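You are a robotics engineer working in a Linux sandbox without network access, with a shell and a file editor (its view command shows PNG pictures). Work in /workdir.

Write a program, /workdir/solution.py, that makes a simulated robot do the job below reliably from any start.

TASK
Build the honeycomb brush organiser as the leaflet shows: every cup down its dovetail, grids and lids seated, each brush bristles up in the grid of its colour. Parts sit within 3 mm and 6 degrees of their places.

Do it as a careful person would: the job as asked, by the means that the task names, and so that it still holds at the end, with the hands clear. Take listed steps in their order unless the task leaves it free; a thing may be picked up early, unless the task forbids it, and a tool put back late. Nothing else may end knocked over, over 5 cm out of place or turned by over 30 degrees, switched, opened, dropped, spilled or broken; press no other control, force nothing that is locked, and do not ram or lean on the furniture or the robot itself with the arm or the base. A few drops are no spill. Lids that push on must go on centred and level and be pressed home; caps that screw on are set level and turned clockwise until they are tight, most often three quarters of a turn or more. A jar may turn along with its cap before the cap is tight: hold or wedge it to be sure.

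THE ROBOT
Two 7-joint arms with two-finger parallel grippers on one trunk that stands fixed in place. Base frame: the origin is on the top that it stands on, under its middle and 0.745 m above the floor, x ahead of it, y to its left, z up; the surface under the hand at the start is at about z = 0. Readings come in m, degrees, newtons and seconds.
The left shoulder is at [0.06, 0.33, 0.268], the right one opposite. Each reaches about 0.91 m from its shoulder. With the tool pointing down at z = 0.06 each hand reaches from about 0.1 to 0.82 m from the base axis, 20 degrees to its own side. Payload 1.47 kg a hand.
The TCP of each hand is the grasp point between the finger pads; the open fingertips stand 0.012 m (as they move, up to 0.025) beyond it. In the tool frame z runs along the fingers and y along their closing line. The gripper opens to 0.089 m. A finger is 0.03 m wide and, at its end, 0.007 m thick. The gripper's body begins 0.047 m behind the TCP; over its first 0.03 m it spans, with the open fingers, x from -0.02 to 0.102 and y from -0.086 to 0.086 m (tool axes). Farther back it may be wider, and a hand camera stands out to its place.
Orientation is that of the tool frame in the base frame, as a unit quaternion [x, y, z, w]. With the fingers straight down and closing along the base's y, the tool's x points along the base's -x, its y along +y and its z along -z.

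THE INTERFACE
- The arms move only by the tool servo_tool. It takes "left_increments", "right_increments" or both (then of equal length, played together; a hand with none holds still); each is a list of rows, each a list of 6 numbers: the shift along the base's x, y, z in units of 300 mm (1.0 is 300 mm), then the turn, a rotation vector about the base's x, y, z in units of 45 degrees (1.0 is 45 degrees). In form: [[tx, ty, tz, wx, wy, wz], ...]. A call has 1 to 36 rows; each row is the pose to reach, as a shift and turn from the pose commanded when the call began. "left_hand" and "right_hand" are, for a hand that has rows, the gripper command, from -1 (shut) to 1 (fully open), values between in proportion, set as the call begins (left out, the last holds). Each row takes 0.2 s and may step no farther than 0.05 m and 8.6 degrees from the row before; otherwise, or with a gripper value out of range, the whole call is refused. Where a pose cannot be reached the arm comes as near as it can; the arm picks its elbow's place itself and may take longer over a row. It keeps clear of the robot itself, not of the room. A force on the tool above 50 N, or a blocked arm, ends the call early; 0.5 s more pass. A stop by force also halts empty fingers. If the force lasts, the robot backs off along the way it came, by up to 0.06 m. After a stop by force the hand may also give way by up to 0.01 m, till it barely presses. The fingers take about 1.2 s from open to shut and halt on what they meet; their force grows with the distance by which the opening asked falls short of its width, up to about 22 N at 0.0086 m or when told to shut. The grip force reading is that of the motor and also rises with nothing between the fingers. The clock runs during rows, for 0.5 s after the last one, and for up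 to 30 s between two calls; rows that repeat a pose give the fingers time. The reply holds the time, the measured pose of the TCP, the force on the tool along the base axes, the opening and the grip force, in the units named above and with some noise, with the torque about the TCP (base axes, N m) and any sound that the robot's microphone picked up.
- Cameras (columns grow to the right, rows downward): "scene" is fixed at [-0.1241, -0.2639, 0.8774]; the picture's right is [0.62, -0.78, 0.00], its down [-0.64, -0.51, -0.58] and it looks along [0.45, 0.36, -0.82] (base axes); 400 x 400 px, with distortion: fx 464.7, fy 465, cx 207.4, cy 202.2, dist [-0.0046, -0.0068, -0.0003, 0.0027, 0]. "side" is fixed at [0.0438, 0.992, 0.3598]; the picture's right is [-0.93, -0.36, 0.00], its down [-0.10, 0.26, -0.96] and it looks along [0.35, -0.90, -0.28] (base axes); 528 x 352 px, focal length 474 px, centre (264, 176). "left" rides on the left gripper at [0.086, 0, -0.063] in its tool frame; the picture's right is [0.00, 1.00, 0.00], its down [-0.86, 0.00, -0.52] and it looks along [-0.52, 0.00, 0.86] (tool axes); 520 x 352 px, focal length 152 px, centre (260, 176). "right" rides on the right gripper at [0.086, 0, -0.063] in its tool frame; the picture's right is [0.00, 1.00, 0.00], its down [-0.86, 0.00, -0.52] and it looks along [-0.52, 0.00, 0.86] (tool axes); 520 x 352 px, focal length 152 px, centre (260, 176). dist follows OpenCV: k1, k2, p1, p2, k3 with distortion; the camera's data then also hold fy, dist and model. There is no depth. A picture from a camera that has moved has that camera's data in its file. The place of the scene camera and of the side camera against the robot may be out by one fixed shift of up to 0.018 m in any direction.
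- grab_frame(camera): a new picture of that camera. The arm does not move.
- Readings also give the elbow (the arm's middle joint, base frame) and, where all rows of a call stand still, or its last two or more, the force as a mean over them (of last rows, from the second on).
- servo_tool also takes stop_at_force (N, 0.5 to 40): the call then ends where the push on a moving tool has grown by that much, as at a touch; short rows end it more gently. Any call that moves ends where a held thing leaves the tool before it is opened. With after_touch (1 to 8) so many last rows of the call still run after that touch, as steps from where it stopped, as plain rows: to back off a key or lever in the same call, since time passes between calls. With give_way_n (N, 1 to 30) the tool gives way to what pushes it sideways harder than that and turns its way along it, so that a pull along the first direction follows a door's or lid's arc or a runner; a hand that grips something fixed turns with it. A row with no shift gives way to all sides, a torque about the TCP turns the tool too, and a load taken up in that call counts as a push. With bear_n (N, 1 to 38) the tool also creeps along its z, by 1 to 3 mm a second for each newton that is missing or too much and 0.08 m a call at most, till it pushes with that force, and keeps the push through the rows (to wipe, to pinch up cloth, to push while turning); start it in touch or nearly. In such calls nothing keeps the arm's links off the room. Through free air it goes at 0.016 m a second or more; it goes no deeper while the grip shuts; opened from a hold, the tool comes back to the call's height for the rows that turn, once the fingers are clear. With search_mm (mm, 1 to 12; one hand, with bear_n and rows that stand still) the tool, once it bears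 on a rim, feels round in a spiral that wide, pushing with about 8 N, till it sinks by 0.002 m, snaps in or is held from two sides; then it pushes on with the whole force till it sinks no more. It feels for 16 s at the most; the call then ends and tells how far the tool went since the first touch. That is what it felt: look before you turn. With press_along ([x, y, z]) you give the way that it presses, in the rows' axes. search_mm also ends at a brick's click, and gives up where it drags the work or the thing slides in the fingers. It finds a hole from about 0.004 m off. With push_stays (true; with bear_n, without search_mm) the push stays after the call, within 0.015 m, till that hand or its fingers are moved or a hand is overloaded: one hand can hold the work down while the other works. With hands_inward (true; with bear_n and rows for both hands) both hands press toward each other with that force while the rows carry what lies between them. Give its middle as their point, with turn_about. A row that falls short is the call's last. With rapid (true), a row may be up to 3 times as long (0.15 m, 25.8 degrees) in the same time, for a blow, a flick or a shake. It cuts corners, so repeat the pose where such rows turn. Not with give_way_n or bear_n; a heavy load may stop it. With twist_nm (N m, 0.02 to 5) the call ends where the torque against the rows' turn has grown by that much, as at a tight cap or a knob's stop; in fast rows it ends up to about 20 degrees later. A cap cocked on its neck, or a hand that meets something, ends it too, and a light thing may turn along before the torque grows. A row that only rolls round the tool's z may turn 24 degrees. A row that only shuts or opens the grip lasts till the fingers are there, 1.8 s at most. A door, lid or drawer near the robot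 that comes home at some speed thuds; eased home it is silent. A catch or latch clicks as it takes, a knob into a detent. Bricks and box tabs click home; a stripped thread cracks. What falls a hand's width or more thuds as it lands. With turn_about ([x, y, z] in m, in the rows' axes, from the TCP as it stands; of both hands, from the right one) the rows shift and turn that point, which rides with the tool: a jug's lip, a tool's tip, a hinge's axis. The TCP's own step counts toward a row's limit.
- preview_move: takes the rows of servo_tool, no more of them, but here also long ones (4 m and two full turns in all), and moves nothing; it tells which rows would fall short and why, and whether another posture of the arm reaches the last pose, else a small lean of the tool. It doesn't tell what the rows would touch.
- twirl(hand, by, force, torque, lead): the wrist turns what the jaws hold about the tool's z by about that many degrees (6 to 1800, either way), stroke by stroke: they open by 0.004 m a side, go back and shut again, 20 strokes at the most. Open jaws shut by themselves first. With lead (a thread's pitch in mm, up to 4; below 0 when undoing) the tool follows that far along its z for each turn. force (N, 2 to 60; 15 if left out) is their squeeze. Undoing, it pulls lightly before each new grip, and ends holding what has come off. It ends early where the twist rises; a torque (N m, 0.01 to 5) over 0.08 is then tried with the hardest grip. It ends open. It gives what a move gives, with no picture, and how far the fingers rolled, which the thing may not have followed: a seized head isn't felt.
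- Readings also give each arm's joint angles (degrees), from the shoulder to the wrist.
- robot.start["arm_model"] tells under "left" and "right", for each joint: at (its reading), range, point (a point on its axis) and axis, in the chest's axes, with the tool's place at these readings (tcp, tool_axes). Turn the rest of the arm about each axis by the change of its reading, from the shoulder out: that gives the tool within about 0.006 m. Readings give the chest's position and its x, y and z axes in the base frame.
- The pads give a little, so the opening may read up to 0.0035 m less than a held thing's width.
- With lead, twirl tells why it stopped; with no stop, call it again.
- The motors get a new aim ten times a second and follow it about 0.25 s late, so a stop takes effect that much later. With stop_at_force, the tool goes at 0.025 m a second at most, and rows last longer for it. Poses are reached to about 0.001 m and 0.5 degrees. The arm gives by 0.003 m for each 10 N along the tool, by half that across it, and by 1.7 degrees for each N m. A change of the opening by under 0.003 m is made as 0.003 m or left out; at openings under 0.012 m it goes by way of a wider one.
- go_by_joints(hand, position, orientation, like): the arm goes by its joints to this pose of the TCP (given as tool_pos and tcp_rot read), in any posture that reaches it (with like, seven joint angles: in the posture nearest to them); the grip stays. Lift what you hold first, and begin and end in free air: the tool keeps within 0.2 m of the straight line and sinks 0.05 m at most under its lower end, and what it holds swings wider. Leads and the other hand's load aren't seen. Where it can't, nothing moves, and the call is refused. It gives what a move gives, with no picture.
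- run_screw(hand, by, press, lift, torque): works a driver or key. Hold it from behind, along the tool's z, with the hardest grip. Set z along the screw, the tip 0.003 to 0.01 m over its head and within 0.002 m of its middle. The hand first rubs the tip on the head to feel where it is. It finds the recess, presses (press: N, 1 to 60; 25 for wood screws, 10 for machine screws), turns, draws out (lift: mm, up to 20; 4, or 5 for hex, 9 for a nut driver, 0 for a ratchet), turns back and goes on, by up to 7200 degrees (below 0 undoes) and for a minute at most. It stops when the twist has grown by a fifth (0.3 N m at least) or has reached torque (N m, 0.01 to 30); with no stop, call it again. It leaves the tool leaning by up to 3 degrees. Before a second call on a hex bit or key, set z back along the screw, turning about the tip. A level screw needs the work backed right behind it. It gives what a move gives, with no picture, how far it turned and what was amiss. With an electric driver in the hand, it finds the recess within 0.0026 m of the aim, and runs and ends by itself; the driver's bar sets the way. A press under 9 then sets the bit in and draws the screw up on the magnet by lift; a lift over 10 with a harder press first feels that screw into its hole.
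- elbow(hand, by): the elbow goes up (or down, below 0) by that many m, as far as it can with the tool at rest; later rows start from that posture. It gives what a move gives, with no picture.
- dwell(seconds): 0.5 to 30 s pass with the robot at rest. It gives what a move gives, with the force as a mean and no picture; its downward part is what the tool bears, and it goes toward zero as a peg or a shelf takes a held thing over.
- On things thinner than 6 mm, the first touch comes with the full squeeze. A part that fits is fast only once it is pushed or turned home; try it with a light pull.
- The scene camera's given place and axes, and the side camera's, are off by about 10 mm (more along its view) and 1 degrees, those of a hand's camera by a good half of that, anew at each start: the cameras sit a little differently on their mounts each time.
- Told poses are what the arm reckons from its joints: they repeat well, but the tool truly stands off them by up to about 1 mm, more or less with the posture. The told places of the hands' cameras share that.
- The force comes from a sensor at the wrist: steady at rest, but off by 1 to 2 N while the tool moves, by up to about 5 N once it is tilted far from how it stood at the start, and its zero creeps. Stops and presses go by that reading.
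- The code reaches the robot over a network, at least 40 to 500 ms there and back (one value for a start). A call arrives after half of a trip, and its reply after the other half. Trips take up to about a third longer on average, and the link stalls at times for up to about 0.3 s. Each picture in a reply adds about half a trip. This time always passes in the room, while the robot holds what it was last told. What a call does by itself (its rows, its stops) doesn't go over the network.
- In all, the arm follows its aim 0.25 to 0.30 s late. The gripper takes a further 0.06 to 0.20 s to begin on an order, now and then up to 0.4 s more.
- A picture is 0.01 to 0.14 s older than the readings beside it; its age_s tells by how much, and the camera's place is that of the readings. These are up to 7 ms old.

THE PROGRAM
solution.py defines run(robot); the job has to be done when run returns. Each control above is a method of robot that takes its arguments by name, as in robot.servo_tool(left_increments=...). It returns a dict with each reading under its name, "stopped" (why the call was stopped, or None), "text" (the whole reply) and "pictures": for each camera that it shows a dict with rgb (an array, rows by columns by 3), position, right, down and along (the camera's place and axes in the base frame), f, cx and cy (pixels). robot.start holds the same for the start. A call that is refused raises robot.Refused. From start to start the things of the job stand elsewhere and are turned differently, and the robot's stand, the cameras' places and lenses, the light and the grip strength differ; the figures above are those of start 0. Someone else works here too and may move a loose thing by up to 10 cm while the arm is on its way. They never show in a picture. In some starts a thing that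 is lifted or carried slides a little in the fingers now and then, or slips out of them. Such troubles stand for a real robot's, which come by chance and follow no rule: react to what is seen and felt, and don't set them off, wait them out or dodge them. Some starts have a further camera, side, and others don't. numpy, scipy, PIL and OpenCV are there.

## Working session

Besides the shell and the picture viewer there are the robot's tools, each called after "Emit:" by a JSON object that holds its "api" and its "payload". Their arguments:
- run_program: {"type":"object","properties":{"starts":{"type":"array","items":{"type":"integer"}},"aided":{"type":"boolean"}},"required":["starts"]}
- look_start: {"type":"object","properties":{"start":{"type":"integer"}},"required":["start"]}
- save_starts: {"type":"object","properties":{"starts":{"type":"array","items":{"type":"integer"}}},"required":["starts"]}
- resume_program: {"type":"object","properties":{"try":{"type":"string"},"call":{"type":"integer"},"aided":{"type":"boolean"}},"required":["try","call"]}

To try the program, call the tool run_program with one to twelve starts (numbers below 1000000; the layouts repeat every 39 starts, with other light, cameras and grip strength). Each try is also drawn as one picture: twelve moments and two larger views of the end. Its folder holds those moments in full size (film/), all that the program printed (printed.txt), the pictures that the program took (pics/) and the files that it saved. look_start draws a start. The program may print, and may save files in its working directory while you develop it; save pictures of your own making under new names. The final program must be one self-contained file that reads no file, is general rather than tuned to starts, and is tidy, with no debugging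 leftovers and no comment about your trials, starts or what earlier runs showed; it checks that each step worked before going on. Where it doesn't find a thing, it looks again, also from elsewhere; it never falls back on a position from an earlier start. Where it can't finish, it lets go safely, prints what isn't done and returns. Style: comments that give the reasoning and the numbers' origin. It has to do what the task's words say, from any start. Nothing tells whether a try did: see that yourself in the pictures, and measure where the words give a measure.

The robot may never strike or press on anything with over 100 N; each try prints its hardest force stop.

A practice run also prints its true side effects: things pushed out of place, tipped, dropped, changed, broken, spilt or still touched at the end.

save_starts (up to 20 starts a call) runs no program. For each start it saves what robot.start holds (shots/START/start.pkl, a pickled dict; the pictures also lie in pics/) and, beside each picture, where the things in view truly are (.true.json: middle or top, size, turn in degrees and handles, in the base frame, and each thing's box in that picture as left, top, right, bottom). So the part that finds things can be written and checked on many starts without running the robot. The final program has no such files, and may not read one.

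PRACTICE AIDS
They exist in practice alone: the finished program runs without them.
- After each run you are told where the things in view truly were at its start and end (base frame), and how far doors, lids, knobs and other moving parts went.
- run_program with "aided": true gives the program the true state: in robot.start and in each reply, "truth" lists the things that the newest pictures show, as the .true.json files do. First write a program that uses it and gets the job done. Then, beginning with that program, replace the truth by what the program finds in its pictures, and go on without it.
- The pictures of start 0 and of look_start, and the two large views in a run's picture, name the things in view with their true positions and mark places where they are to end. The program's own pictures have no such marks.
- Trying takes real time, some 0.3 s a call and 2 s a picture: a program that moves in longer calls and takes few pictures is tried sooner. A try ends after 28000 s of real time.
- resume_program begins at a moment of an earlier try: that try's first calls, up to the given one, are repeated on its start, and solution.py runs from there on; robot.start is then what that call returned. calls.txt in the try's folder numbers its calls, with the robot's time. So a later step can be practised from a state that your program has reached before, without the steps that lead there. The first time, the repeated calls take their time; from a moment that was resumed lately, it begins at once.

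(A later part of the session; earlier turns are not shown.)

Emit:
{"api": "run_program", "payload": {"starts": [378352,149658,461290,462402,76313,414316,89652,590949,321136,333971]}}

```text
start 378352: the program ran to its end; ended at 754 s after 540 calls; force stops 0; side effects: none; picture: runs/032_start378352/film.png
truly, at the start (base frame, m): honeycomb stand middle [0.344, 0.19, 0.036], turned 9.0 degrees; tall hexagon cup middle [0.259, 0.417, 0.054], turned -20.0 degrees; black brush grid middle [0.385, 0.0, 0.022], turned -90.0 degrees; black eye brush middle [0.365, -0.066, 0.088], turned -90.0 degrees; black eye brush middle [0.408, -0.111, 0.088], turned -90.0 degrees; black eye brush middle [0.365, -0.156, 0.088], turned -90.0 degrees; tall hexagon cup middle [0.348, 0.358, 0.054], turned 127.0 degrees; purple brush grid middle [0.317, -0.025, 0.022], turned -90.0 degrees; purple cheek brush middle [0.408, -0.066, 0.088], turned -90.0 degrees; purple cheek brush middle [0.365, -0.111, 0.088], turned -90.0 degrees; purple cheek brush middle [0.408, -0.156, 0.088], turned -90.0 degrees; medium hexagon cup middle [0.286, 0.49, 0.043], turned -20.0 degrees; hexagon lid middle [0.208, 0.019, 0.019], turned 161.0 degrees; medium hexagon cup middle [0.386, 0.454, 0.043], turned 160.0 degrees; hexagon lid middle [0.25, -0.075, 0.022], turned -90.0 degrees; low hexagon cup middle [0.352, 0.599, 0.031], turned 89.0 degrees
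truly, at the end (base frame, m): honeycomb stand middle [0.344, 0.19, 0.036], turned 9.0 degrees; tall hexagon cup middle [0.375, 0.151, 0.058], turned -51.0 degrees; black brush grid middle [0.396, 0.198, 0.109], turned -110.0 degrees; black eye brush middle [0.397, 0.185, 0.096], turned -112.0 degrees; black eye brush middle [0.384, 0.202, 0.096], turned -66.0 degrees; black eye brush middle [0.405, 0.206, 0.096], turned -124.0 degrees; tall hexagon cup middle [0.393, 0.197, 0.058], turned 8.0 degrees; purple brush grid middle [0.378, 0.148, 0.109], turned -109.0 degrees; purple cheek brush middle [0.388, 0.157, 0.096], turned -111.0 degrees; purple cheek brush middle [0.366, 0.152, 0.096], turned -64.0 degrees; purple cheek brush middle [0.381, 0.135, 0.096], turned 101.0 degrees; medium hexagon cup middle [0.361, 0.236, 0.047], turned 69.0 degrees; hexagon lid middle [0.363, 0.239, 0.087], turned -171.0 degrees; medium hexagon cup middle [0.326, 0.143, 0.047], turned -110.0 degrees; hexagon lid middle [0.312, 0.231, 0.065], turned -52.0 degrees; low hexagon cup middle [0.295, 0.182, 0.036], turned -170.0 degrees
Setback: the medium is not where it was.
Done: all 18 parts are in their places.

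start 149658: the program ran to its end; ended at 927 s after 538 calls; force stops 0; side effects: none; picture: runs/032_start149658/film.png
truly, at the start (base frame, m): honeycomb stand middle [0.314, 0.197, 0.036], turned -177.0 degrees; tall hexagon cup middle [0.238, 0.345, 0.051], turned -44.0 degrees; black brush grid middle [0.385, 0.0, 0.022], turned -90.0 degrees; black eye brush middle [0.365, -0.066, 0.088], turned -90.0 degrees; black eye brush middle [0.408, -0.111, 0.088], turned -90.0 degrees; black eye brush middle [0.365, -0.156, 0.088], turned -90.0 degrees; tall hexagon cup middle [0.403, 0.333, 0.051], turned 84.0 degrees; purple brush grid middle [0.317, -0.025, 0.022], turned -90.0 degrees; purple cheek brush middle [0.408, -0.066, 0.088], turned -90.0 degrees; purple cheek brush middle [0.365, -0.111, 0.088], turned -90.0 degrees; purple cheek brush middle [0.408, -0.156, 0.088], turned -90.0 degrees; medium hexagon cup middle [0.225, 0.473, 0.043], turned 156.0 degrees; hexagon lid middle [0.25, 0.005, 0.022], turned -90.0 degrees; medium hexagon cup middle [0.371, 0.469, 0.043], turned 175.0 degrees; hexagon lid middle [0.25, -0.075, 0.022], turned -90.0 degrees; low hexagon cup middle [0.271, 0.555, 0.032], turned -5.0 degrees
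truly, at the end (base frame, m): honeycomb stand middle [0.314, 0.197, 0.036], turned -177.0 degrees; tall hexagon cup middle [0.363, 0.2, 0.058], turned 4.0 degrees; black brush grid middle [0.366, 0.2, 0.109], turned -116.0 degrees; black eye brush middle [0.366, 0.187, 0.096], turned -131.0 degrees; black eye brush middle [0.354, 0.205, 0.096], turned -66.0 degrees; black eye brush middle [0.376, 0.208, 0.096], turned -116.0 degrees; tall hexagon cup middle [0.341, 0.156, 0.058], turned -57.0 degrees; purple brush grid middle [0.343, 0.153, 0.109], turned -117.0 degrees; purple cheek brush middle [0.355, 0.161, 0.096], turned -117.0 degrees; purple cheek brush middle [0.332, 0.159, 0.096], turned -69.0 degrees; purple cheek brush middle [0.344, 0.139, 0.096], turned 93.0 degrees; medium hexagon cup middle [0.336, 0.243, 0.047], turned 64.0 degrees; hexagon lid middle [0.262, 0.196, 0.065], turned -57.0 degrees; medium hexagon cup middle [0.292, 0.153, 0.047], turned -117.0 degrees; hexagon lid middle [0.286, 0.243, 0.065], turned -56.0 degrees; low hexagon cup middle [0.287, 0.24, 0.036], turned 122.0 degrees
Setback: the tall is not where it was.
Done: all 18 parts are in their places.

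start 461290: the program ran to its end; ended at 831 s after 574 calls; force stops 0; side effects: none; picture: runs/032_start461290/film.png
truly, at the start (base frame, m): honeycomb stand middle [0.192, 0.108, 0.036], turned -137.0 degrees; tall hexagon cup middle [0.289, 0.297, 0.054], turned 1.0 degrees; black brush grid middle [0.379, -0.103, 0.022], turned -92.0 degrees; black eye brush middle [0.357, -0.168, 0.088], turned -92.0 degrees; black eye brush middle [0.398, -0.215, 0.088], turned -92.0 degrees; black eye brush middle [0.353, -0.258, 0.088], turned -92.0 degrees; tall hexagon cup middle [0.443, 0.281, 0.054], turned 113.0 degrees; purple brush grid middle [0.31, -0.125, 0.022], turned -92.0 degrees; purple cheek brush middle [0.4, -0.17, 0.088], turned -92.0 degrees; purple cheek brush middle [0.355, -0.213, 0.088], turned -92.0 degrees; purple cheek brush middle [0.396, -0.26, 0.088], turned -92.0 degrees; medium hexagon cup middle [0.288, 0.375, 0.043], turned 1.0 degrees; hexagon lid middle [0.222, -0.076, 0.022], turned 109.0 degrees; medium hexagon cup middle [0.394, 0.376, 0.043], turned -179.0 degrees; hexagon lid middle [0.222, -0.18, 0.022], turned -4.0 degrees; low hexagon cup middle [0.221, 0.485, 0.03], turned 162.0 degrees
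truly, at the end (base frame, m): honeycomb stand middle [0.192, 0.108, 0.036], turned -137.0 degrees; tall hexagon cup middle [0.228, 0.142, 0.058], turned 45.0 degrees; black brush grid middle [0.229, 0.144, 0.109], turned -75.0 degrees; black eye brush middle [0.216, 0.141, 0.096], turned -17.0 degrees; black eye brush middle [0.238, 0.136, 0.096], turned -166.0 degrees; black eye brush middle [0.233, 0.157, 0.096], turned -120.0 degrees; tall hexagon cup middle [0.24, 0.094, 0.058], turned -15.0 degrees; purple brush grid middle [0.243, 0.094, 0.109], turned -75.0 degrees; purple cheek brush middle [0.246, 0.107, 0.096], turned -126.0 degrees; purple cheek brush middle [0.23, 0.09, 0.096], turned -2.0 degrees; purple cheek brush middle [0.252, 0.084, 0.096], turned 146.0 degrees; medium hexagon cup middle [0.203, 0.059, 0.047], turned -77.0 degrees; hexagon lid middle [0.141, 0.122, 0.065], turned 103.0 degrees; medium hexagon cup middle [0.18, 0.157, 0.047], turned 104.0 degrees; hexagon lid middle [0.18, 0.16, 0.087], turned -15.0 degrees; low hexagon cup middle [0.155, 0.074, 0.036], turned -139.0 degrees
Setback: the left hand was stopped on its way.
The part has slipped out of the fingers.
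Setback: the part or its place has shifted.
Done: all 18 parts are in their places.

start 462402: the program ran to its end; ended at 920 s after 592 calls; force stops 0; side effects: none; picture: runs/032_start462402/film.png
truly, at the start (base frame, m): honeycomb stand middle [0.376, 0.187, 0.036], turned -85.0 degrees; tall hexagon cup middle [0.204, 0.348, 0.046], turned -40.0 degrees; black brush grid middle [0.401, 0.029, 0.022], turned 17.0 degrees; black eye brush middle [0.365, -0.062, 0.088], turned -94.0 degrees; black eye brush middle [0.405, -0.11, 0.088], turned -94.0 degrees; black eye brush middle [0.359, -0.152, 0.088], turned -94.0 degrees; tall hexagon cup middle [0.342, 0.382, 0.054], turned -145.0 degrees; purple brush grid middle [0.32, -0.018, 0.022], turned -94.0 degrees; purple cheek brush middle [0.408, -0.065, 0.088], turned -94.0 degrees; purple cheek brush middle [0.362, -0.107, 0.088], turned -94.0 degrees; purple cheek brush middle [0.402, -0.155, 0.088], turned -94.0 degrees; medium hexagon cup middle [0.243, 0.458, 0.043], turned -9.0 degrees; hexagon lid middle [0.245, 0.032, 0.022], turned 161.0 degrees; medium hexagon cup middle [0.373, 0.484, 0.043], turned 178.0 degrees; hexagon lid middle [0.25, -0.063, 0.022], turned -94.0 degrees; low hexagon cup middle [0.27, 0.565, 0.032], turned -2.0 degrees
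truly, at the end (base frame, m): honeycomb stand middle [0.376, 0.187, 0.036], turned -85.0 degrees; tall hexagon cup middle [0.421, 0.166, 0.058], turned -25.0 degrees; black brush grid middle [0.419, 0.217, 0.109], turned 36.0 degrees; black eye brush middle [0.427, 0.206, 0.096], turned -14.0 degrees; black eye brush middle [0.406, 0.216, 0.096], turned -49.0 degrees; black eye brush middle [0.425, 0.229, 0.096], turned -91.0 degrees; tall hexagon cup middle [0.416, 0.215, 0.058], turned 36.0 degrees; purple brush grid middle [0.424, 0.164, 0.109], turned -84.0 degrees; purple cheek brush middle [0.429, 0.177, 0.096], turned -179.0 degrees; purple cheek brush middle [0.432, 0.153, 0.096], turned 1.0 degrees; purple cheek brush middle [0.412, 0.163, 0.096], turned 2.0 degrees; medium hexagon cup middle [0.372, 0.237, 0.047], turned 95.0 degrees; hexagon lid middle [0.332, 0.157, 0.065], turned -144.0 degrees; medium hexagon cup middle [0.38, 0.138, 0.047], turned -85.0 degrees; hexagon lid middle [0.381, 0.135, 0.087], turned -25.0 degrees; low hexagon cup middle [0.331, 0.207, 0.036], turned 157.0 degrees
Setback: the part or its place has shifted.
Setback: the left hand was stopped on its way.
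The part has slipped out of the fingers.
Setback: the left hand was stopped on its way.
The part has slipped out of the fingers.
Done: all 18 parts are in their places.

start 76313: the program ran to its end; ended at 1009 s after 602 calls; force stops 0; side effects: none; picture: runs/032_start76313/film.png
truly, at the start (base frame, m): honeycomb stand middle [0.324, 0.213, 0.036], turned 170.0 degrees; tall hexagon cup middle [0.301, 0.388, 0.054], turned 6.0 degrees; black brush grid middle [0.405, 0.005, 0.022], turned 64.0 degrees; black eye brush middle [0.365, -0.066, 0.088], turned -90.0 degrees; black eye brush middle [0.408, -0.111, 0.088], turned -90.0 degrees; black eye brush middle [0.365, -0.156, 0.088], turned -90.0 degrees; tall hexagon cup middle [0.428, 0.392, 0.054], turned -170.0 degrees; purple brush grid middle [0.317, -0.025, 0.022], turned -90.0 degrees; purple cheek brush middle [0.408, -0.066, 0.088], turned -90.0 degrees; purple cheek brush middle [0.365, -0.111, 0.088], turned -90.0 degrees; purple cheek brush middle [0.408, -0.156, 0.088], turned -90.0 degrees; medium hexagon cup middle [0.292, 0.465, 0.043], turned 6.0 degrees; hexagon lid middle [0.225, 0.051, 0.02], turned -105.0 degrees; medium hexagon cup middle [0.398, 0.477, 0.043], turned -174.0 degrees; hexagon lid middle [0.202, -0.037, 0.018], turned 19.0 degrees; low hexagon cup middle [0.288, 0.569, 0.032], turned 39.0 degrees
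truly, at the end (base frame, m): honeycomb stand middle [0.324, 0.213, 0.036], turned 170.0 degrees; tall hexagon cup middle [0.373, 0.204, 0.058], turned -10.0 degrees; black brush grid middle [0.357, 0.254, 0.109], turned 50.0 degrees; black eye brush middle [0.345, 0.249, 0.096], turned -41.0 degrees; black eye brush middle [0.367, 0.246, 0.096], turned -152.0 degrees; black eye brush middle [0.36, 0.266, 0.096], turned -70.0 degrees; tall hexagon cup middle [0.356, 0.251, 0.058], turned 50.0 degrees; purple brush grid middle [0.377, 0.203, 0.109], turned 50.0 degrees; purple cheek brush middle [0.38, 0.216, 0.096], turned -70.0 degrees; purple cheek brush middle [0.387, 0.195, 0.096], turned 19.0 degrees; purple cheek brush middle [0.364, 0.198, 0.096], turned 31.0 degrees; medium hexagon cup middle [0.341, 0.166, 0.047], turned -70.0 degrees; hexagon lid middle [0.29, 0.173, 0.065], turned -69.0 degrees; medium hexagon cup middle [0.307, 0.26, 0.047], turned 110.0 degrees; hexagon lid middle [0.306, 0.263, 0.087], turned 50.0 degrees; low hexagon cup middle [0.292, 0.175, 0.036], turned -130.0 degrees
Setback: the part or its place has shifted.
Setback: there is no spot to put the purple grid down.
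Setback: there is no spot to put the purple grid down.
Setback: there is no spot to put the purple grid down.
Setback: there is no spot to put the purple grid down.
Setback: there is no spot to put the purple grid down.
Setback: there is no spot to put the purple grid down.
Setback: there is no spot to put the purple grid down.
Setback: there is no spot to put the purple grid down.
Setback: there is no spot to put the purple grid down.
Setback: there is no spot to put the purple grid down.
Setback: there is no spot to put the purple grid down.
Setback: there is no spot to put the purple grid down.
Setback: there is no spot to put the purple grid down.
Setback: there is no spot to put the purple grid down.
Setback: there is no spot to put the purple grid down.
Setback: there is no spot to put the purple grid down.
Setback: there is no spot to put the purple grid down.
Setback: there is no spot to put the purple grid down.
Setback: there is no spot to put the purple grid down.
Setback: there is no spot to put the purple grid down.
Setback: there is no spot to put the purple grid down.
Setback: there is no spot to put the purple grid down.
Setback: there is no spot to put the purple grid down.
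Setback: there is no spot to put the purple grid down.
Setback: there is no spot to put the purple grid down.
Setback: there is no spot to put the purple grid down.
Setback: there is no spot to put the purple grid down.
Setback: there is no spot to put the purple grid down.
Setback: the purple grid is not where it was.
Done: all 18 parts are in their places.

start 414316: the program ran to its end; ended at 1021 s after 561 calls; force stops 0; side effects: none; picture: runs/032_start414316/film.png
truly, at the start (base frame, m): honeycomb stand middle [0.3, 0.2, 0.036], turned -90.0 degrees; tall hexagon cup middle [0.259, 0.34, 0.051], turned -118.0 degrees; black brush grid middle [0.331, 0.053, 0.019], turned 19.0 degrees; black eye brush middle [0.365, -0.066, 0.088], turned -90.0 degrees; black eye brush middle [0.408, -0.111, 0.088], turned -90.0 degrees; black eye brush middle [0.365, -0.156, 0.088], turned -90.0 degrees; tall hexagon cup middle [0.427, 0.392, 0.054], turned -109.0 degrees; purple brush grid middle [0.317, -0.025, 0.022], turned -90.0 degrees; purple cheek brush middle [0.408, -0.066, 0.088], turned -90.0 degrees; purple cheek brush middle [0.365, -0.111, 0.088], turned -90.0 degrees; purple cheek brush middle [0.408, -0.156, 0.088], turned -90.0 degrees; medium hexagon cup middle [0.205, 0.477, 0.039], turned 14.0 degrees; hexagon lid middle [0.203, 0.01, 0.019], turned 92.0 degrees; medium hexagon cup middle [0.351, 0.577, 0.043], turned 5.0 degrees; hexagon lid middle [0.222, -0.087, 0.022], turned -78.0 degrees; low hexagon cup middle [0.273, 0.578, 0.032], turned 86.0 degrees
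truly, at the end (base frame, m): honeycomb stand middle [0.3, 0.2, 0.036], turned -90.0 degrees; tall hexagon cup middle [0.343, 0.225, 0.058], turned 30.0 degrees; black brush grid middle [0.345, 0.227, 0.109], turned 30.0 degrees; black eye brush middle [0.332, 0.226, 0.096], turned -41.0 degrees; black eye brush middle [0.352, 0.216, 0.096], turned -179.0 degrees; black eye brush middle [0.352, 0.238, 0.096], turned -91.0 degrees; tall hexagon cup middle [0.343, 0.175, 0.058], turned -29.0 degrees; purple brush grid middle [0.345, 0.174, 0.109], turned -89.0 degrees; purple cheek brush middle [0.352, 0.186, 0.096], turned -151.0 degrees; purple cheek brush middle [0.333, 0.174, 0.096], turned -59.0 degrees; purple cheek brush middle [0.353, 0.163, 0.096], turned 135.0 degrees; medium hexagon cup middle [0.301, 0.15, 0.047], turned -89.0 degrees; hexagon lid middle [0.301, 0.253, 0.087], turned 150.0 degrees; medium hexagon cup middle [0.301, 0.249, 0.047], turned 89.0 degrees; hexagon lid middle [0.254, 0.227, 0.065], turned -31.0 degrees; low hexagon cup middle [0.256, 0.177, 0.036], turned -153.0 degrees
Done: all 18 parts are in their places.

start 89652: the program ran to its end; ended at 832 s after 561 calls; force stops 0; side effects: none; picture: runs/032_start89652/film.png
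truly, at the start (base frame, m): honeycomb stand middle [0.292, 0.203, 0.036], turned -90.0 degrees; tall hexagon cup middle [0.273, 0.34, 0.051], turned -165.0 degrees; black brush grid middle [0.392, 0.061, 0.018], turned -28.0 degrees; black eye brush middle [0.365, -0.066, 0.088], turned -90.0 degrees; black eye brush middle [0.408, -0.111, 0.088], turned -90.0 degrees; black eye brush middle [0.365, -0.156, 0.088], turned -90.0 degrees; tall hexagon cup middle [0.375, 0.378, 0.054], turned -111.0 degrees; purple brush grid middle [0.317, -0.025, 0.022], turned -90.0 degrees; purple cheek brush middle [0.408, -0.066, 0.088], turned -90.0 degrees; purple cheek brush middle [0.365, -0.111, 0.088], turned -90.0 degrees; purple cheek brush middle [0.408, -0.156, 0.088], turned -90.0 degrees; medium hexagon cup middle [0.235, 0.453, 0.043], turned 146.0 degrees; hexagon lid middle [0.202, 0.034, 0.018], turned 71.0 degrees; medium hexagon cup middle [0.377, 0.475, 0.043], turned 179.0 degrees; hexagon lid middle [0.25, -0.075, 0.022], turned -90.0 degrees; low hexagon cup middle [0.291, 0.602, 0.031], turned -9.0 degrees
truly, at the end (base frame, m): honeycomb stand middle [0.293, 0.203, 0.036], turned -90.0 degrees; tall hexagon cup middle [0.336, 0.228, 0.058], turned 30.0 degrees; black brush grid middle [0.338, 0.23, 0.109], turned 30.0 degrees; black eye brush middle [0.324, 0.23, 0.096], turned -48.0 degrees; black eye brush middle [0.344, 0.219, 0.096], turned 179.0 degrees; black eye brush middle [0.345, 0.241, 0.096], turned -92.0 degrees; tall hexagon cup middle [0.336, 0.179, 0.058], turned -29.0 degrees; purple brush grid middle [0.339, 0.178, 0.109], turned -89.0 degrees; purple cheek brush middle [0.346, 0.189, 0.096], turned -144.0 degrees; purple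 cheek brush middle [0.326, 0.177, 0.096], turned -55.0 degrees; purple cheek brush middle [0.345, 0.167, 0.096], turned 120.0 degrees; medium hexagon cup middle [0.293, 0.153, 0.047], turned -90.0 degrees; hexagon lid middle [0.293, 0.256, 0.087], turned 89.0 degrees; medium hexagon cup middle [0.293, 0.253, 0.047], turned 89.0 degrees; hexagon lid middle [0.247, 0.229, 0.065], turned -29.0 degrees; low hexagon cup middle [0.249, 0.178, 0.036], turned -151.0 degrees
Done: all 18 parts are in their places.

start 590949: the program ran to its end; ended at 936 s after 561 calls; force stops 0; side effects: none; picture: runs/032_start590949/film.png
truly, at the start (base frame, m): honeycomb stand middle [0.286, 0.207, 0.036], turned -89.0 degrees; tall hexagon cup middle [0.294, 0.337, 0.053], turned -135.0 degrees; black brush grid middle [0.4, -0.011, 0.022], turned 159.0 degrees; black eye brush middle [0.358, -0.075, 0.088], turned -90.0 degrees; black eye brush middle [0.402, -0.12, 0.088], turned -90.0 degrees; black eye brush middle [0.359, -0.165, 0.088], turned -90.0 degrees; tall hexagon cup middle [0.385, 0.395, 0.054], turned 180.0 degrees; purple brush grid middle [0.31, -0.034, 0.022], turned -90.0 degrees; purple cheek brush middle [0.401, -0.075, 0.088], turned -90.0 degrees; purple cheek brush middle [0.359, -0.12, 0.088], turned -90.0 degrees; purple cheek brush middle [0.402, -0.165, 0.088], turned -90.0 degrees; medium hexagon cup middle [0.279, 0.474, 0.043], turned 0.0 degrees; hexagon lid middle [0.243, -0.004, 0.022], turned -90.0 degrees; medium hexagon cup middle [0.385, 0.473, 0.043], turned 180.0 degrees; hexagon lid middle [0.243, -0.084, 0.022], turned -90.0 degrees; low hexagon cup middle [0.268, 0.566, 0.032], turned 26.0 degrees
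truly, at the end (base frame, m): honeycomb stand middle [0.286, 0.207, 0.036], turned -89.0 degrees; tall hexagon cup middle [0.328, 0.233, 0.058], turned 32.0 degrees; black brush grid middle [0.33, 0.235, 0.109], turned 152.0 degrees; black eye brush middle [0.318, 0.234, 0.096], turned -38.0 degrees; black eye brush middle [0.338, 0.224, 0.096], turned -163.0 degrees; black eye brush middle [0.336, 0.247, 0.096], turned -88.0 degrees; tall hexagon cup middle [0.329, 0.183, 0.058], turned -29.0 degrees; purple brush grid middle [0.332, 0.182, 0.109], turned -88.0 degrees; purple cheek brush middle [0.338, 0.194, 0.096], turned -133.0 degrees; purple cheek brush middle [0.319, 0.182, 0.096], turned -59.0 degrees; purple cheek brush middle [0.34, 0.171, 0.096], turned 122.0 degrees; medium hexagon cup middle [0.286, 0.158, 0.047], turned -90.0 degrees; hexagon lid middle [0.241, 0.235, 0.065], turned -90.0 degrees; medium hexagon cup middle [0.286, 0.258, 0.047], turned 90.0 degrees; hexagon lid middle [0.24, 0.181, 0.065], turned -29.0 degrees; low hexagon cup middle [0.242, 0.182, 0.036], turned -151.0 degrees
Setback: the low or something beside it stopped the fingers.
Done: all 18 parts are in their places.

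start 321136: the program ran to its end; ended at 845 s after 572 calls; force stops 0; side effects: none; picture: runs/032_start321136/film.png
truly, at the start (base frame, m): honeycomb stand middle [0.214, 0.106, 0.036], turned 168.0 degrees; tall hexagon cup middle [0.237, 0.321, 0.054], turned -115.0 degrees; black brush grid middle [0.401, -0.059, 0.022], turned -68.0 degrees; black eye brush middle [0.365, -0.166, 0.088], turned -90.0 degrees; black eye brush middle [0.408, -0.211, 0.088], turned -90.0 degrees; black eye brush middle [0.365, -0.256, 0.088], turned -90.0 degrees; tall hexagon cup middle [0.413, 0.317, 0.054], turned 127.0 degrees; purple brush grid middle [0.405, 0.037, 0.014], turned -10.0 degrees; purple cheek brush middle [0.408, -0.166, 0.088], turned -90.0 degrees; purple cheek brush middle [0.365, -0.211, 0.088], turned -90.0 degrees; purple cheek brush middle [0.408, -0.256, 0.088], turned -90.0 degrees; medium hexagon cup middle [0.275, 0.406, 0.043], turned 0.0 degrees; hexagon lid middle [0.249, -0.081, 0.022], turned 32.0 degrees; medium hexagon cup middle [0.446, 0.401, 0.041], turned 87.0 degrees; hexagon lid middle [0.25, -0.175, 0.022], turned -90.0 degrees; low hexagon cup middle [0.255, 0.504, 0.032], turned -66.0 degrees
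truly, at the end (base frame, m): honeycomb stand middle [0.214, 0.106, 0.036], turned 168.0 degrees; tall hexagon cup middle [0.248, 0.144, 0.058], turned 48.0 degrees; black brush grid middle [0.249, 0.146, 0.109], turned -72.0 degrees; black eye brush middle [0.251, 0.159, 0.096], turned -121.0 degrees; black eye brush middle [0.259, 0.138, 0.096], turned -11.0 degrees; black eye brush middle [0.237, 0.141, 0.096], turned -77.0 degrees; tall hexagon cup middle [0.262, 0.096, 0.058], turned -13.0 degrees; purple brush grid middle [0.265, 0.096, 0.109], turned -73.0 degrees; purple cheek brush middle [0.274, 0.087, 0.096], turned 2.0 degrees; purple cheek brush middle [0.253, 0.092, 0.096], turned -71.0 degrees; purple cheek brush middle [0.268, 0.109, 0.096], turned -27.0 degrees; medium hexagon cup middle [0.229, 0.06, 0.047], turned -72.0 degrees; hexagon lid middle [0.161, 0.117, 0.065], turned 48.0 degrees; medium hexagon cup middle [0.2, 0.154, 0.047], turned 107.0 degrees; hexagon lid middle [0.199, 0.156, 0.087], turned -72.0 degrees; low hexagon cup middle [0.165, 0.117, 0.036], turned 168.0 degrees
Setback: the low is not where it was.
Done: all 18 parts are in their places.

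start 333971: the program ran to its end; ended at 1029 s after 704 calls; force stops 0; side effects: none; picture: runs/032_start333971/film.png
truly, at the start (base frame, m): honeycomb stand middle [0.204, 0.12, 0.036], turned -74.0 degrees; tall hexagon cup middle [0.272, 0.314, 0.054], turned -159.0 degrees; black brush grid middle [0.374, 0.027, 0.014], turned -65.0 degrees; black eye brush middle [0.357, -0.174, 0.088], turned -93.0 degrees; black eye brush middle [0.398, -0.221, 0.088], turned -93.0 degrees; black eye brush middle [0.353, -0.264, 0.088], turned -93.0 degrees; tall hexagon cup middle [0.407, 0.271, 0.054], turned -115.0 degrees; purple brush grid middle [0.311, -0.13, 0.022], turned -93.0 degrees; purple cheek brush middle [0.4, -0.176, 0.088], turned -93.0 degrees; purple cheek brush middle [0.355, -0.219, 0.088], turned -93.0 degrees; purple cheek brush middle [0.395, -0.266, 0.088], turned -93.0 degrees; medium hexagon cup middle [0.246, 0.403, 0.043], turned 179.0 degrees; hexagon lid middle [0.246, -0.097, 0.022], turned -93.0 degrees; medium hexagon cup middle [0.364, 0.381, 0.043], turned -179.0 degrees; hexagon lid middle [0.242, -0.177, 0.022], turned -93.0 degrees; low hexagon cup middle [0.273, 0.486, 0.032], turned -83.0 degrees
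truly, at the end (base frame, m): honeycomb stand middle [0.204, 0.12, 0.036], turned -74.0 degrees; tall hexagon cup middle [0.253, 0.108, 0.058], turned -13.0 degrees; black brush grid middle [0.241, 0.159, 0.109], turned -74.0 degrees; black eye brush middle [0.228, 0.156, 0.096], turned -15.0 degrees; black eye brush middle [0.251, 0.15, 0.096], turned -161.0 degrees; black eye brush middle [0.244, 0.173, 0.096], turned -117.0 degrees; tall hexagon cup middle [0.24, 0.156, 0.058], turned 46.0 degrees; purple brush grid middle [0.256, 0.108, 0.109], turned -73.0 degrees; purple cheek brush middle [0.259, 0.12, 0.096], turned -128.0 degrees; purple cheek brush middle [0.244, 0.105, 0.096], turned -27.0 degrees; purple cheek brush middle [0.265, 0.1, 0.096], turned 150.0 degrees; medium hexagon cup middle [0.191, 0.168, 0.047], turned 105.0 degrees; hexagon lid middle [0.153, 0.134, 0.065], turned -76.0 degrees; medium hexagon cup middle [0.218, 0.073, 0.047], turned -74.0 degrees; hexagon lid middle [0.19, 0.172, 0.087], turned -74.0 degrees; low hexagon cup middle [0.17, 0.083, 0.036], turned -133.0 degrees
Setback: the left hand was stopped on its way.
The part has slipped out of the fingers.
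Setback: the left hand was stopped on its way.
The part has slipped out of the fingers.
Setback: the left hand has lost its part.
The part has slipped out of the fingers.
Setback: the lid is not where it was.
Done: all 18 parts are in their places.
```

```bash
cd /workdir; d=runs/032_start76313; ls $d; sed -n 1,5p $d/calls.txt; awk '{print}' $d/calls.txt | sed -n 290,375p | cut -c1-120 | paste - - - | cut -c1-170; sed -n '/def way_to_rest/,/def push_home/p' src/h_job.py | grep -v '#DEV$'
```

```text
calls.txt
film
film.png
pics
printed.txt
solution.py
1 2.3 s go_by_joints
2 4.6 s go_by_joints
3 6.6 s go_by_joints
4 6.7 s grab_frame
5 8.5 s go_by_joints
290 472.9 s go_by_joints	291 474.6 s servo_tool	292 474.7 s grab_frame
293 475.0 s preview_move	294 477.5 s servo_tool	295 477.6 s grab_frame
296 480.2 s servo_tool	297 482.2 s servo_tool	298 485.1 s servo_tool
299 494.5 s go_by_joints	300 494.6 s grab_frame	301 495.8 s servo_tool
302 496.9 s servo_tool	303 502.0 s servo_tool	304 506.9 s servo_tool
305 511.5 s servo_tool	306 516.2 s servo_tool	307 520.8 s servo_tool
308 525.6 s servo_tool	309 530.3 s servo_tool	310 535.1 s servo_tool
311 538.3 s servo_tool	312 541.5 s servo_tool	313 544.7 s servo_tool
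314 547.8 s servo_tool	315 550.9 s servo_tool	316 553.9 s servo_tool
317 557.1 s servo_tool	318 560.4 s servo_tool	319 563.7 s servo_tool
320 567.1 s servo_tool	321 570.5 s servo_tool	322 573.8 s servo_tool
323 577.1 s servo_tool	324 580.5 s servo_tool	325 583.7 s servo_tool
326 587.1 s servo_tool	327 590.5 s servo_tool	328 593.8 s servo_tool
329 597.0 s servo_tool	330 600.4 s servo_tool	331 606.5 s servo_tool
332 607.6 s servo_tool	333 609.3 s servo_tool	334 611.0 s servo_tool
335 612.8 s go_by_joints	336 612.9 s grab_frame	337 615.4 s go_by_joints
338 615.5 s grab_frame	339 619.1 s go_by_joints	340 619.2 s grab_frame
341 620.8 s go_by_joints	342 621.0 s grab_frame	343 622.9 s go_by_joints
344 623.0 s grab_frame	345 625.0 s go_by_joints	346 625.2 s grab_frame
347 627.3 s go_by_joints	348 627.4 s grab_frame	349 639.8 s go_by_joints
350 641.0 s servo_tool	351 641.2 s grab_frame	352 641.5 s preview_move
353 643.3 s servo_tool	354 643.5 s grab_frame	355 645.5 s servo_tool
356 647.2 s go_by_joints	357 647.4 s grab_frame	358 649.0 s go_by_joints
359 649.1 s grab_frame	360 651.8 s go_by_joints	361 652.0 s grab_frame
362 654.6 s go_by_joints	363 654.8 s grab_frame	364 656.2 s dwell
365 660.1 s go_by_joints	366 661.8 s servo_tool	367 661.9 s grab_frame
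368 662.3 s preview_move	369 664.1 s servo_tool	370 664.3 s grab_frame
371 666.7 s servo_tool	372 668.2 s servo_tool	373 670.5 s servo_tool
374 672.6 s go_by_joints	375 672.7 s grab_frame	
    def way_to_rest(self, thing, slot):
        """The way to a free spot of the table: if it can be had, to one from which the part can be taken
        on to its slot; else to one at which it can be stood up; else to any."""
        space = self.planner.space(thing)
        places = [(place, cost) for place, cost in resting_places(thing, self.world.free_spots(thing))
                  if thing.kind not in BRUSHES or space.round_points(apply(place, thing.shape.skin[::4]), 0.03) > 0.02]
        goals = [([place for place in places if tilt_of(place[0]) < 1][:16], False)]
        if slot and slot.kind == thing.kind:
            goals.insert(0, (slot.targets(), True))
        for targets, firm in goals:
            holds = self.planner.holds(thing, targets, firm)
            way = holds and self.planner.transfer([thing], places, self.busy, False, holds)
            if way:
                return way
        return self.planner.transfer([thing], places, self.busy, False)

    def shove(self, thing, station, push):
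        arm = station.arm
        self.travel(station, self.planner.above(station.tool, 0, self.planner.space()))
        arm.set_gap(0)
        if arm.probe(station.tool, 3) < 0.003:
            arm.probe(pose(push) @ station.tool, 3)
        self.planner.blocked.append(station.tool)   # if the part is still there, this way is of no use
        self.rise(arm)
        self.lose(thing, "had to be pushed into the open")

    def put_down(self, arm, slot=None):
        thing, way = arm.held, self.way_to_rest(arm.held, slot)
        if not way:
            raise Setback("there is no spot to put the %s down" % thing.kind)
        _, grasp, _, _, station = way
        place = station.tool @ inverse(grasp.tool)
        self.travel(station, self.planner.above(station.tool, arm.gap, self.planner.space(thing), load_of(thing, grasp)))
        sure = self.sight_held(arm, arm.look())
        station.check(place @ grasp.tool)
        if sure:
            arm.glide(lifted(place @ grasp.tool, 0.025), 0.1)
        arm.probe(lifted(place @ grasp.tool, -0.001), 3)
        self.let_go(arm)
        thing.rested.append(place)
        self.sight(arm, thing)

    def aim_at(self, arm, slot):
        """Measure the held part and its place in one picture, so that the camera's errors cancel."""
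        view = arm.look()
        sure = self.sight_held(arm, view)
        self.follow_stand(arm, view)
        base = slot.base.thing
        if base is not self.world.stand:
            fit = slot.base.settle([view], self.world.bodies(base))
            if fit.support > PLAUSIBLE and fit.seen > 15:
                # A grid is seen so much aslant that the picture is worth no more than the knowledge of its seat.
                base.pose = between(slot.base.pose, fit.pose, 0.5 if slot.kind in BRUSHES else 1)
        return sure

    def insert(self, slot, k, station, misses):
        arm = station.arm
        thing, space = arm.held, self.planner.space(arm.held)
        lift = slot.targets()[k][0][2, 3] - slot.pose[2, 3]

        def over(height, out=0.0):
            """The tool's pose with the part at height above its seat, and that far out from the hub."""
            outward = unit((slot.pose - self.world.stand.pose)[:3, 3] * (1, 1, 0))
            return pose(UP * (height - lift) + outward * out) @ slot.targets()[k][0] @ arm.grasp.tool

        self.travel(station, self.planner.above(station.tool, arm.gap, space, load_of(thing, arm.grasp)))
        if not (self.aim_at(arm, slot) or self.show_held(arm) or thing.kind in BRUSHES):
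            raise Setback("the %s does not show in the fingers as it should" % thing.kind)
        station.check(over(lift))
        # Wait just above what borders on the way down; a cover, higher, so as not to hide its cup.
        wait = space.top(slot.pose[:3, 3], 0.009 if slot.kind in BRUSHES else 0.036) + 0.007 - slot.pose[2, 3]
        wait = max(wait, 0.042 * (slot.kind in COVERS))
        # A neighbour may lean 3 mm into the way. So cups and covers come down farther out, and move in at the last.
        out = 0.006 * (slot.kind not in BRUSHES)
        if not arm.can_follow([over(wait, out), over(lift)]):
            self.planner.refused.append(station)
            raise Unreachable("the %s hand cannot get down to the stand" % arm.name)
        for _ in range(3):
            arm.glide(over(wait, out), 0.08)
            self.aim_at(arm, slot)
            station.check(over(lift))
            distance, angle = gap_between(arm.tool, over(wait, out))
            if distance < 0.002 and angle < 1.5:
                break
        entry = slot.depth + 0.006
        if arm.probe(over(entry, out), TOUCH) > 0.004:
            raise Setback("something is in the way of the %s" % thing.kind)
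        for aside in slot.feelers(unit((over(0, 1) - over(0))[:3, 3]), arm.aim[:3, 0], misses):
            arm.settle(pose(aside) @ over(entry))
            if (self.lower_brush if slot.kind in BRUSHES else self.push_home)(arm, slot, over(lift)):
                break
            arm.glide(lifted(arm.aim, over(entry)[2, 3] - arm.aim[2, 3]))
        else:
            raise Setback("the %s does not find its way in" % thing.kind)
        self.let_go(arm)
        view = arm.look()
        self.follow_stand(arm, view)
        # Taking a part out again is the greater risk, so one picture alone does not condemn it.
        if not (self.is_seated(thing, slot, [view]) or self.is_seated(thing, slot, self.look_over(arm, thing.middle))):
            thing.votes[:], self.lost_at = 0, thing.middle
            raise Setback("the %s is not seated" % thing.kind)
        slot.seat(thing)

    def push_home(self, arm, slot, seat):
```

```bash
cd /workdir; sed -n '/def deliver/,$p' src/h_job.py | grep -v '#DEV$'; sed -n '/def follow_stand/,/def way_to_rest/p' src/h_job.py | grep -v '#DEV$'
```

```text
    def deliver(self, slot, misses):
        """Fit the held part. Where that is not on, or has failed again and again, put it down to take it anew."""
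        arm = self.busy
        patience = 1 if arm.held.in_doubt else 4    # a cup whose rail was hidden may be turned wrongly
        way = (arm.held.kind == slot.kind and misses < patience and not self.in_the_way(slot)
               and self.planner.transfer([arm.held], slot.targets(), arm))
        if way:
            self.insert(slot, way[3], way[4], misses)
        else:
            self.put_down(arm, slot)

    def recover(self):
        """After a setback: learn whether the hand still holds its part, and lift it clear."""
        arm = self.busy
        if arm.held:
            arm.set_gap(0)
            if arm.gap < 0.004:
                self.world.things.remove(arm.held)
                self.lost_at, arm.held = arm.tool[:3, 3], None
                print("The part has slipped out of the fingers.")
        self.rise(arm)

    def attempt(self, step):
        try:
            step()
            return True
        except (Setback, ValueError) as setback:    # a fit that has nothing to go by fails with the latter
            print("Setback: %s." % setback)
        try:
            self.recover()
        except Setback as setback:
            print("Setback: %s." % setback)
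        return False

    def fill(self, slot):
        misses = 0
        for _ in range(TRIES):
            if slot.thing or not slot.base.thing:
                return
            if not self.busy.held:
                misses = 0
                self.attempt(lambda: self.fetch(slot))
            if self.busy.held:
                misses += not self.attempt(lambda: self.deliver(slot, misses))

    def slots(self):
        return [slot for step in self.steps for slot in step]

    def inspect(self):
        """Look the organiser over from all round, and take up again what is out of its place."""
        middle = self.world.stand.pose[:3, 3]
        views = self.look_over(self.arms[0], middle)
        if not (self.world.track_stand(views) or self.world.track_stand(views, search_round=True)):
            raise Setback("the stand is not where it was")
        self.doubtful = []
        for slot in reversed(self.slots()):
            thing = slot.thing
            if (thing and judge(thing.shape, thing.pose, views, self.world.bodies(thing)).seen > 25
                    and not self.is_seated(thing, slot, views)):
                if any(other.thing and other.base is slot for other in self.slots()):
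                    self.doubtful.append(slot)      # it carries others, which sit well
                else:
                    slot.vacate()
                    thing.votes[:], self.lost_at = 0, middle

    def empty_hand(self):
        """Put down what is held; failing a good spot, right where the hand is, by touch."""
        arm = self.busy
        for _ in range(2):
            if arm.held:
                self.attempt(lambda: self.put_down(arm))
        if arm.held:
            arm.probe(lifted(arm.aim, -lowest(arm.aim, arm.gap, load_of(arm.held, arm.grasp))), 3)
            self.let_go(arm)

    def work(self):
        while not self.attempt(self.survey) and self.scans < 2:
            self.scans += 1
        for _ in range(ROUNDS if self.steps else 0):
            for step in self.steps:
                for slot in self.planner.order([slot for slot in step if slot.base.thing and not slot.thing]):
                    self.fill(slot)
            self.attempt(self.empty_hand)
            self.attempt(self.inspect)
            if all(slot.thing for slot in self.slots()):
                break

    def finish(self):
        self.attempt(self.recover)
        self.attempt(self.empty_hand)
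        self.attempt(lambda: self.travel(self.planner.rests[self.busy]))
        undone = [slot.kind for slot in self.slots() if not slot.thing or slot in self.doubtful]
        if not self.steps:
            print("Not done: nothing is built, as the stand or the leaflet was not found.")
        elif undone:
            print("Not done: these parts are not in their places: %s." % ", ".join(undone))
        else:
            print("Done: all 18 parts are in their places.")


def run(robot):
    job = Job(robot)
    try:
        job.work()
    except Exception as error:      # whatever it is, the hands have to let go and get clear
        print("The work broke off: %r." % error)
    job.finish()
    def follow_stand(self, arm, view):
        if not self.world.track_stand([view]):
            self.rise(arm)
            self.world.track_stand(self.look_round(arm, self.world.stand.pose[:3, 3]), search_round=True)
            raise Setback("the stand is not where it was")

    def sight_held(self, arm, view):
        """Measure how the part sits in the fingers. Tells whether that is sure; a brush's tip has to be where expected."""
        thing, grasp = arm.held, arm.grasp
        if arm.gap < grasp.width - 0.005:
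            raise Setback("the fingers have closed further")
        if thing.kind in BRUSHES and not grasp.firm:     # held square on, it lies along the picture's edge
            return False
        if thing.kind in BRUSHES:
            thing.pose, tip = fit_held_brush(thing.shape, view, grasp.tool)
            sure = tip is not None and abs(tip) < 0.002
        else:
            # Each fit starts anew from how the part was taken, so that the pictures' errors do not add up.
            fit, slid = fit_held(thing.shape, view, grasp.taken, 5 if thing.kind in COVERS else 0.7)
            thing.pose, sure = fit.pose, fit.support > REFUTED
            if slid:
                grasp.taken = inverse(fit.pose) @ view.tool
        grasp.tool = inverse(thing.pose) @ view.tool
        return sure

    def show_held(self, arm):
        """Hold the part at other places until it stands out against what lies behind it. Tells whether it did."""
        start, joints, sure = arm.aim, arm.joints, False
        aside = np.cross(UP, start[:3, 0])
        for rise, across in ((0.04, 0), (0.02, 0.05), (0.02, -0.05), (0.08, 0), (0.06, 0.1), (0.06, -0.1)):
            with contextlib.suppress(Unreachable):
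                if not sure:
                    self.move(arm, pose(UP * rise + unit(aside) * across) @ start, joints)
                    sure = self.sight_held(arm, arm.look())
        self.move(arm, start, joints)
        return sure

    # Taking and leaving parts.
    def pick(self, thing, grasp, station):
        arm = station.arm

        def backed():
            return thing.pose @ grasp.tool @ shift(z=-grasp.stand_off)

        self.travel(station, self.planner.above(lifted(backed(), 0.04), grasp.opening, self.planner.space()))
        arm.set_gap(grasp.opening)
        self.sight(arm, thing)
        if not arm.can_follow([backed(), thing.pose @ grasp.tool]):
            self.planner.refused.append(station)
            raise Unreachable("the %s hand cannot get down to the %s" % (arm.name, thing.kind))
        arm.glide(backed(), 0.1)
        self.sight(arm, thing)
        if gap_between(arm.tool, backed())[0] > 0.0015:
            arm.glide(backed())
        left = arm.probe(thing.pose @ grasp.tool, TOUCH)
        if left > 0.003:
            self.planner.blocked.append(thing.pose @ grasp.tool)
            self.rise(arm, grasp.stand_off)
            self.lose(thing, "or something beside it stopped the fingers")
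        arm.set_gap(0)
        if not -0.0045 < arm.gap - grasp.width < 0.003:     # the pads give by up to 3.5 mm
            arm.set_gap(grasp.opening)
            self.rise(arm, grasp.stand_off)
            self.lose(thing, "is not between the fingers")
        # The jaws centre the part, whatever the pictures said.
        held = inverse(arm.tool) @ thing.pose
        held[1, 3] = inverse(grasp.tool)[1, 3]
        held[:3, :3] = grasp.tool[:3, :3].T
        arm.held, arm.grasp = thing, copy.copy(grasp)
        arm.grasp.tool = arm.grasp.taken = inverse(held)
        self.rise(arm)

    def let_go(self, arm):
        thing, grasp = arm.held, arm.grasp
        thing.pose = arm.tool @ inverse(grasp.tool)
        arm.held = None
        arm.set_gap(grasp.width + RELEASE)
        self.rise(arm, grasp.stand_off)
        return thing

    def way_to_rest(self, thing, slot):
```

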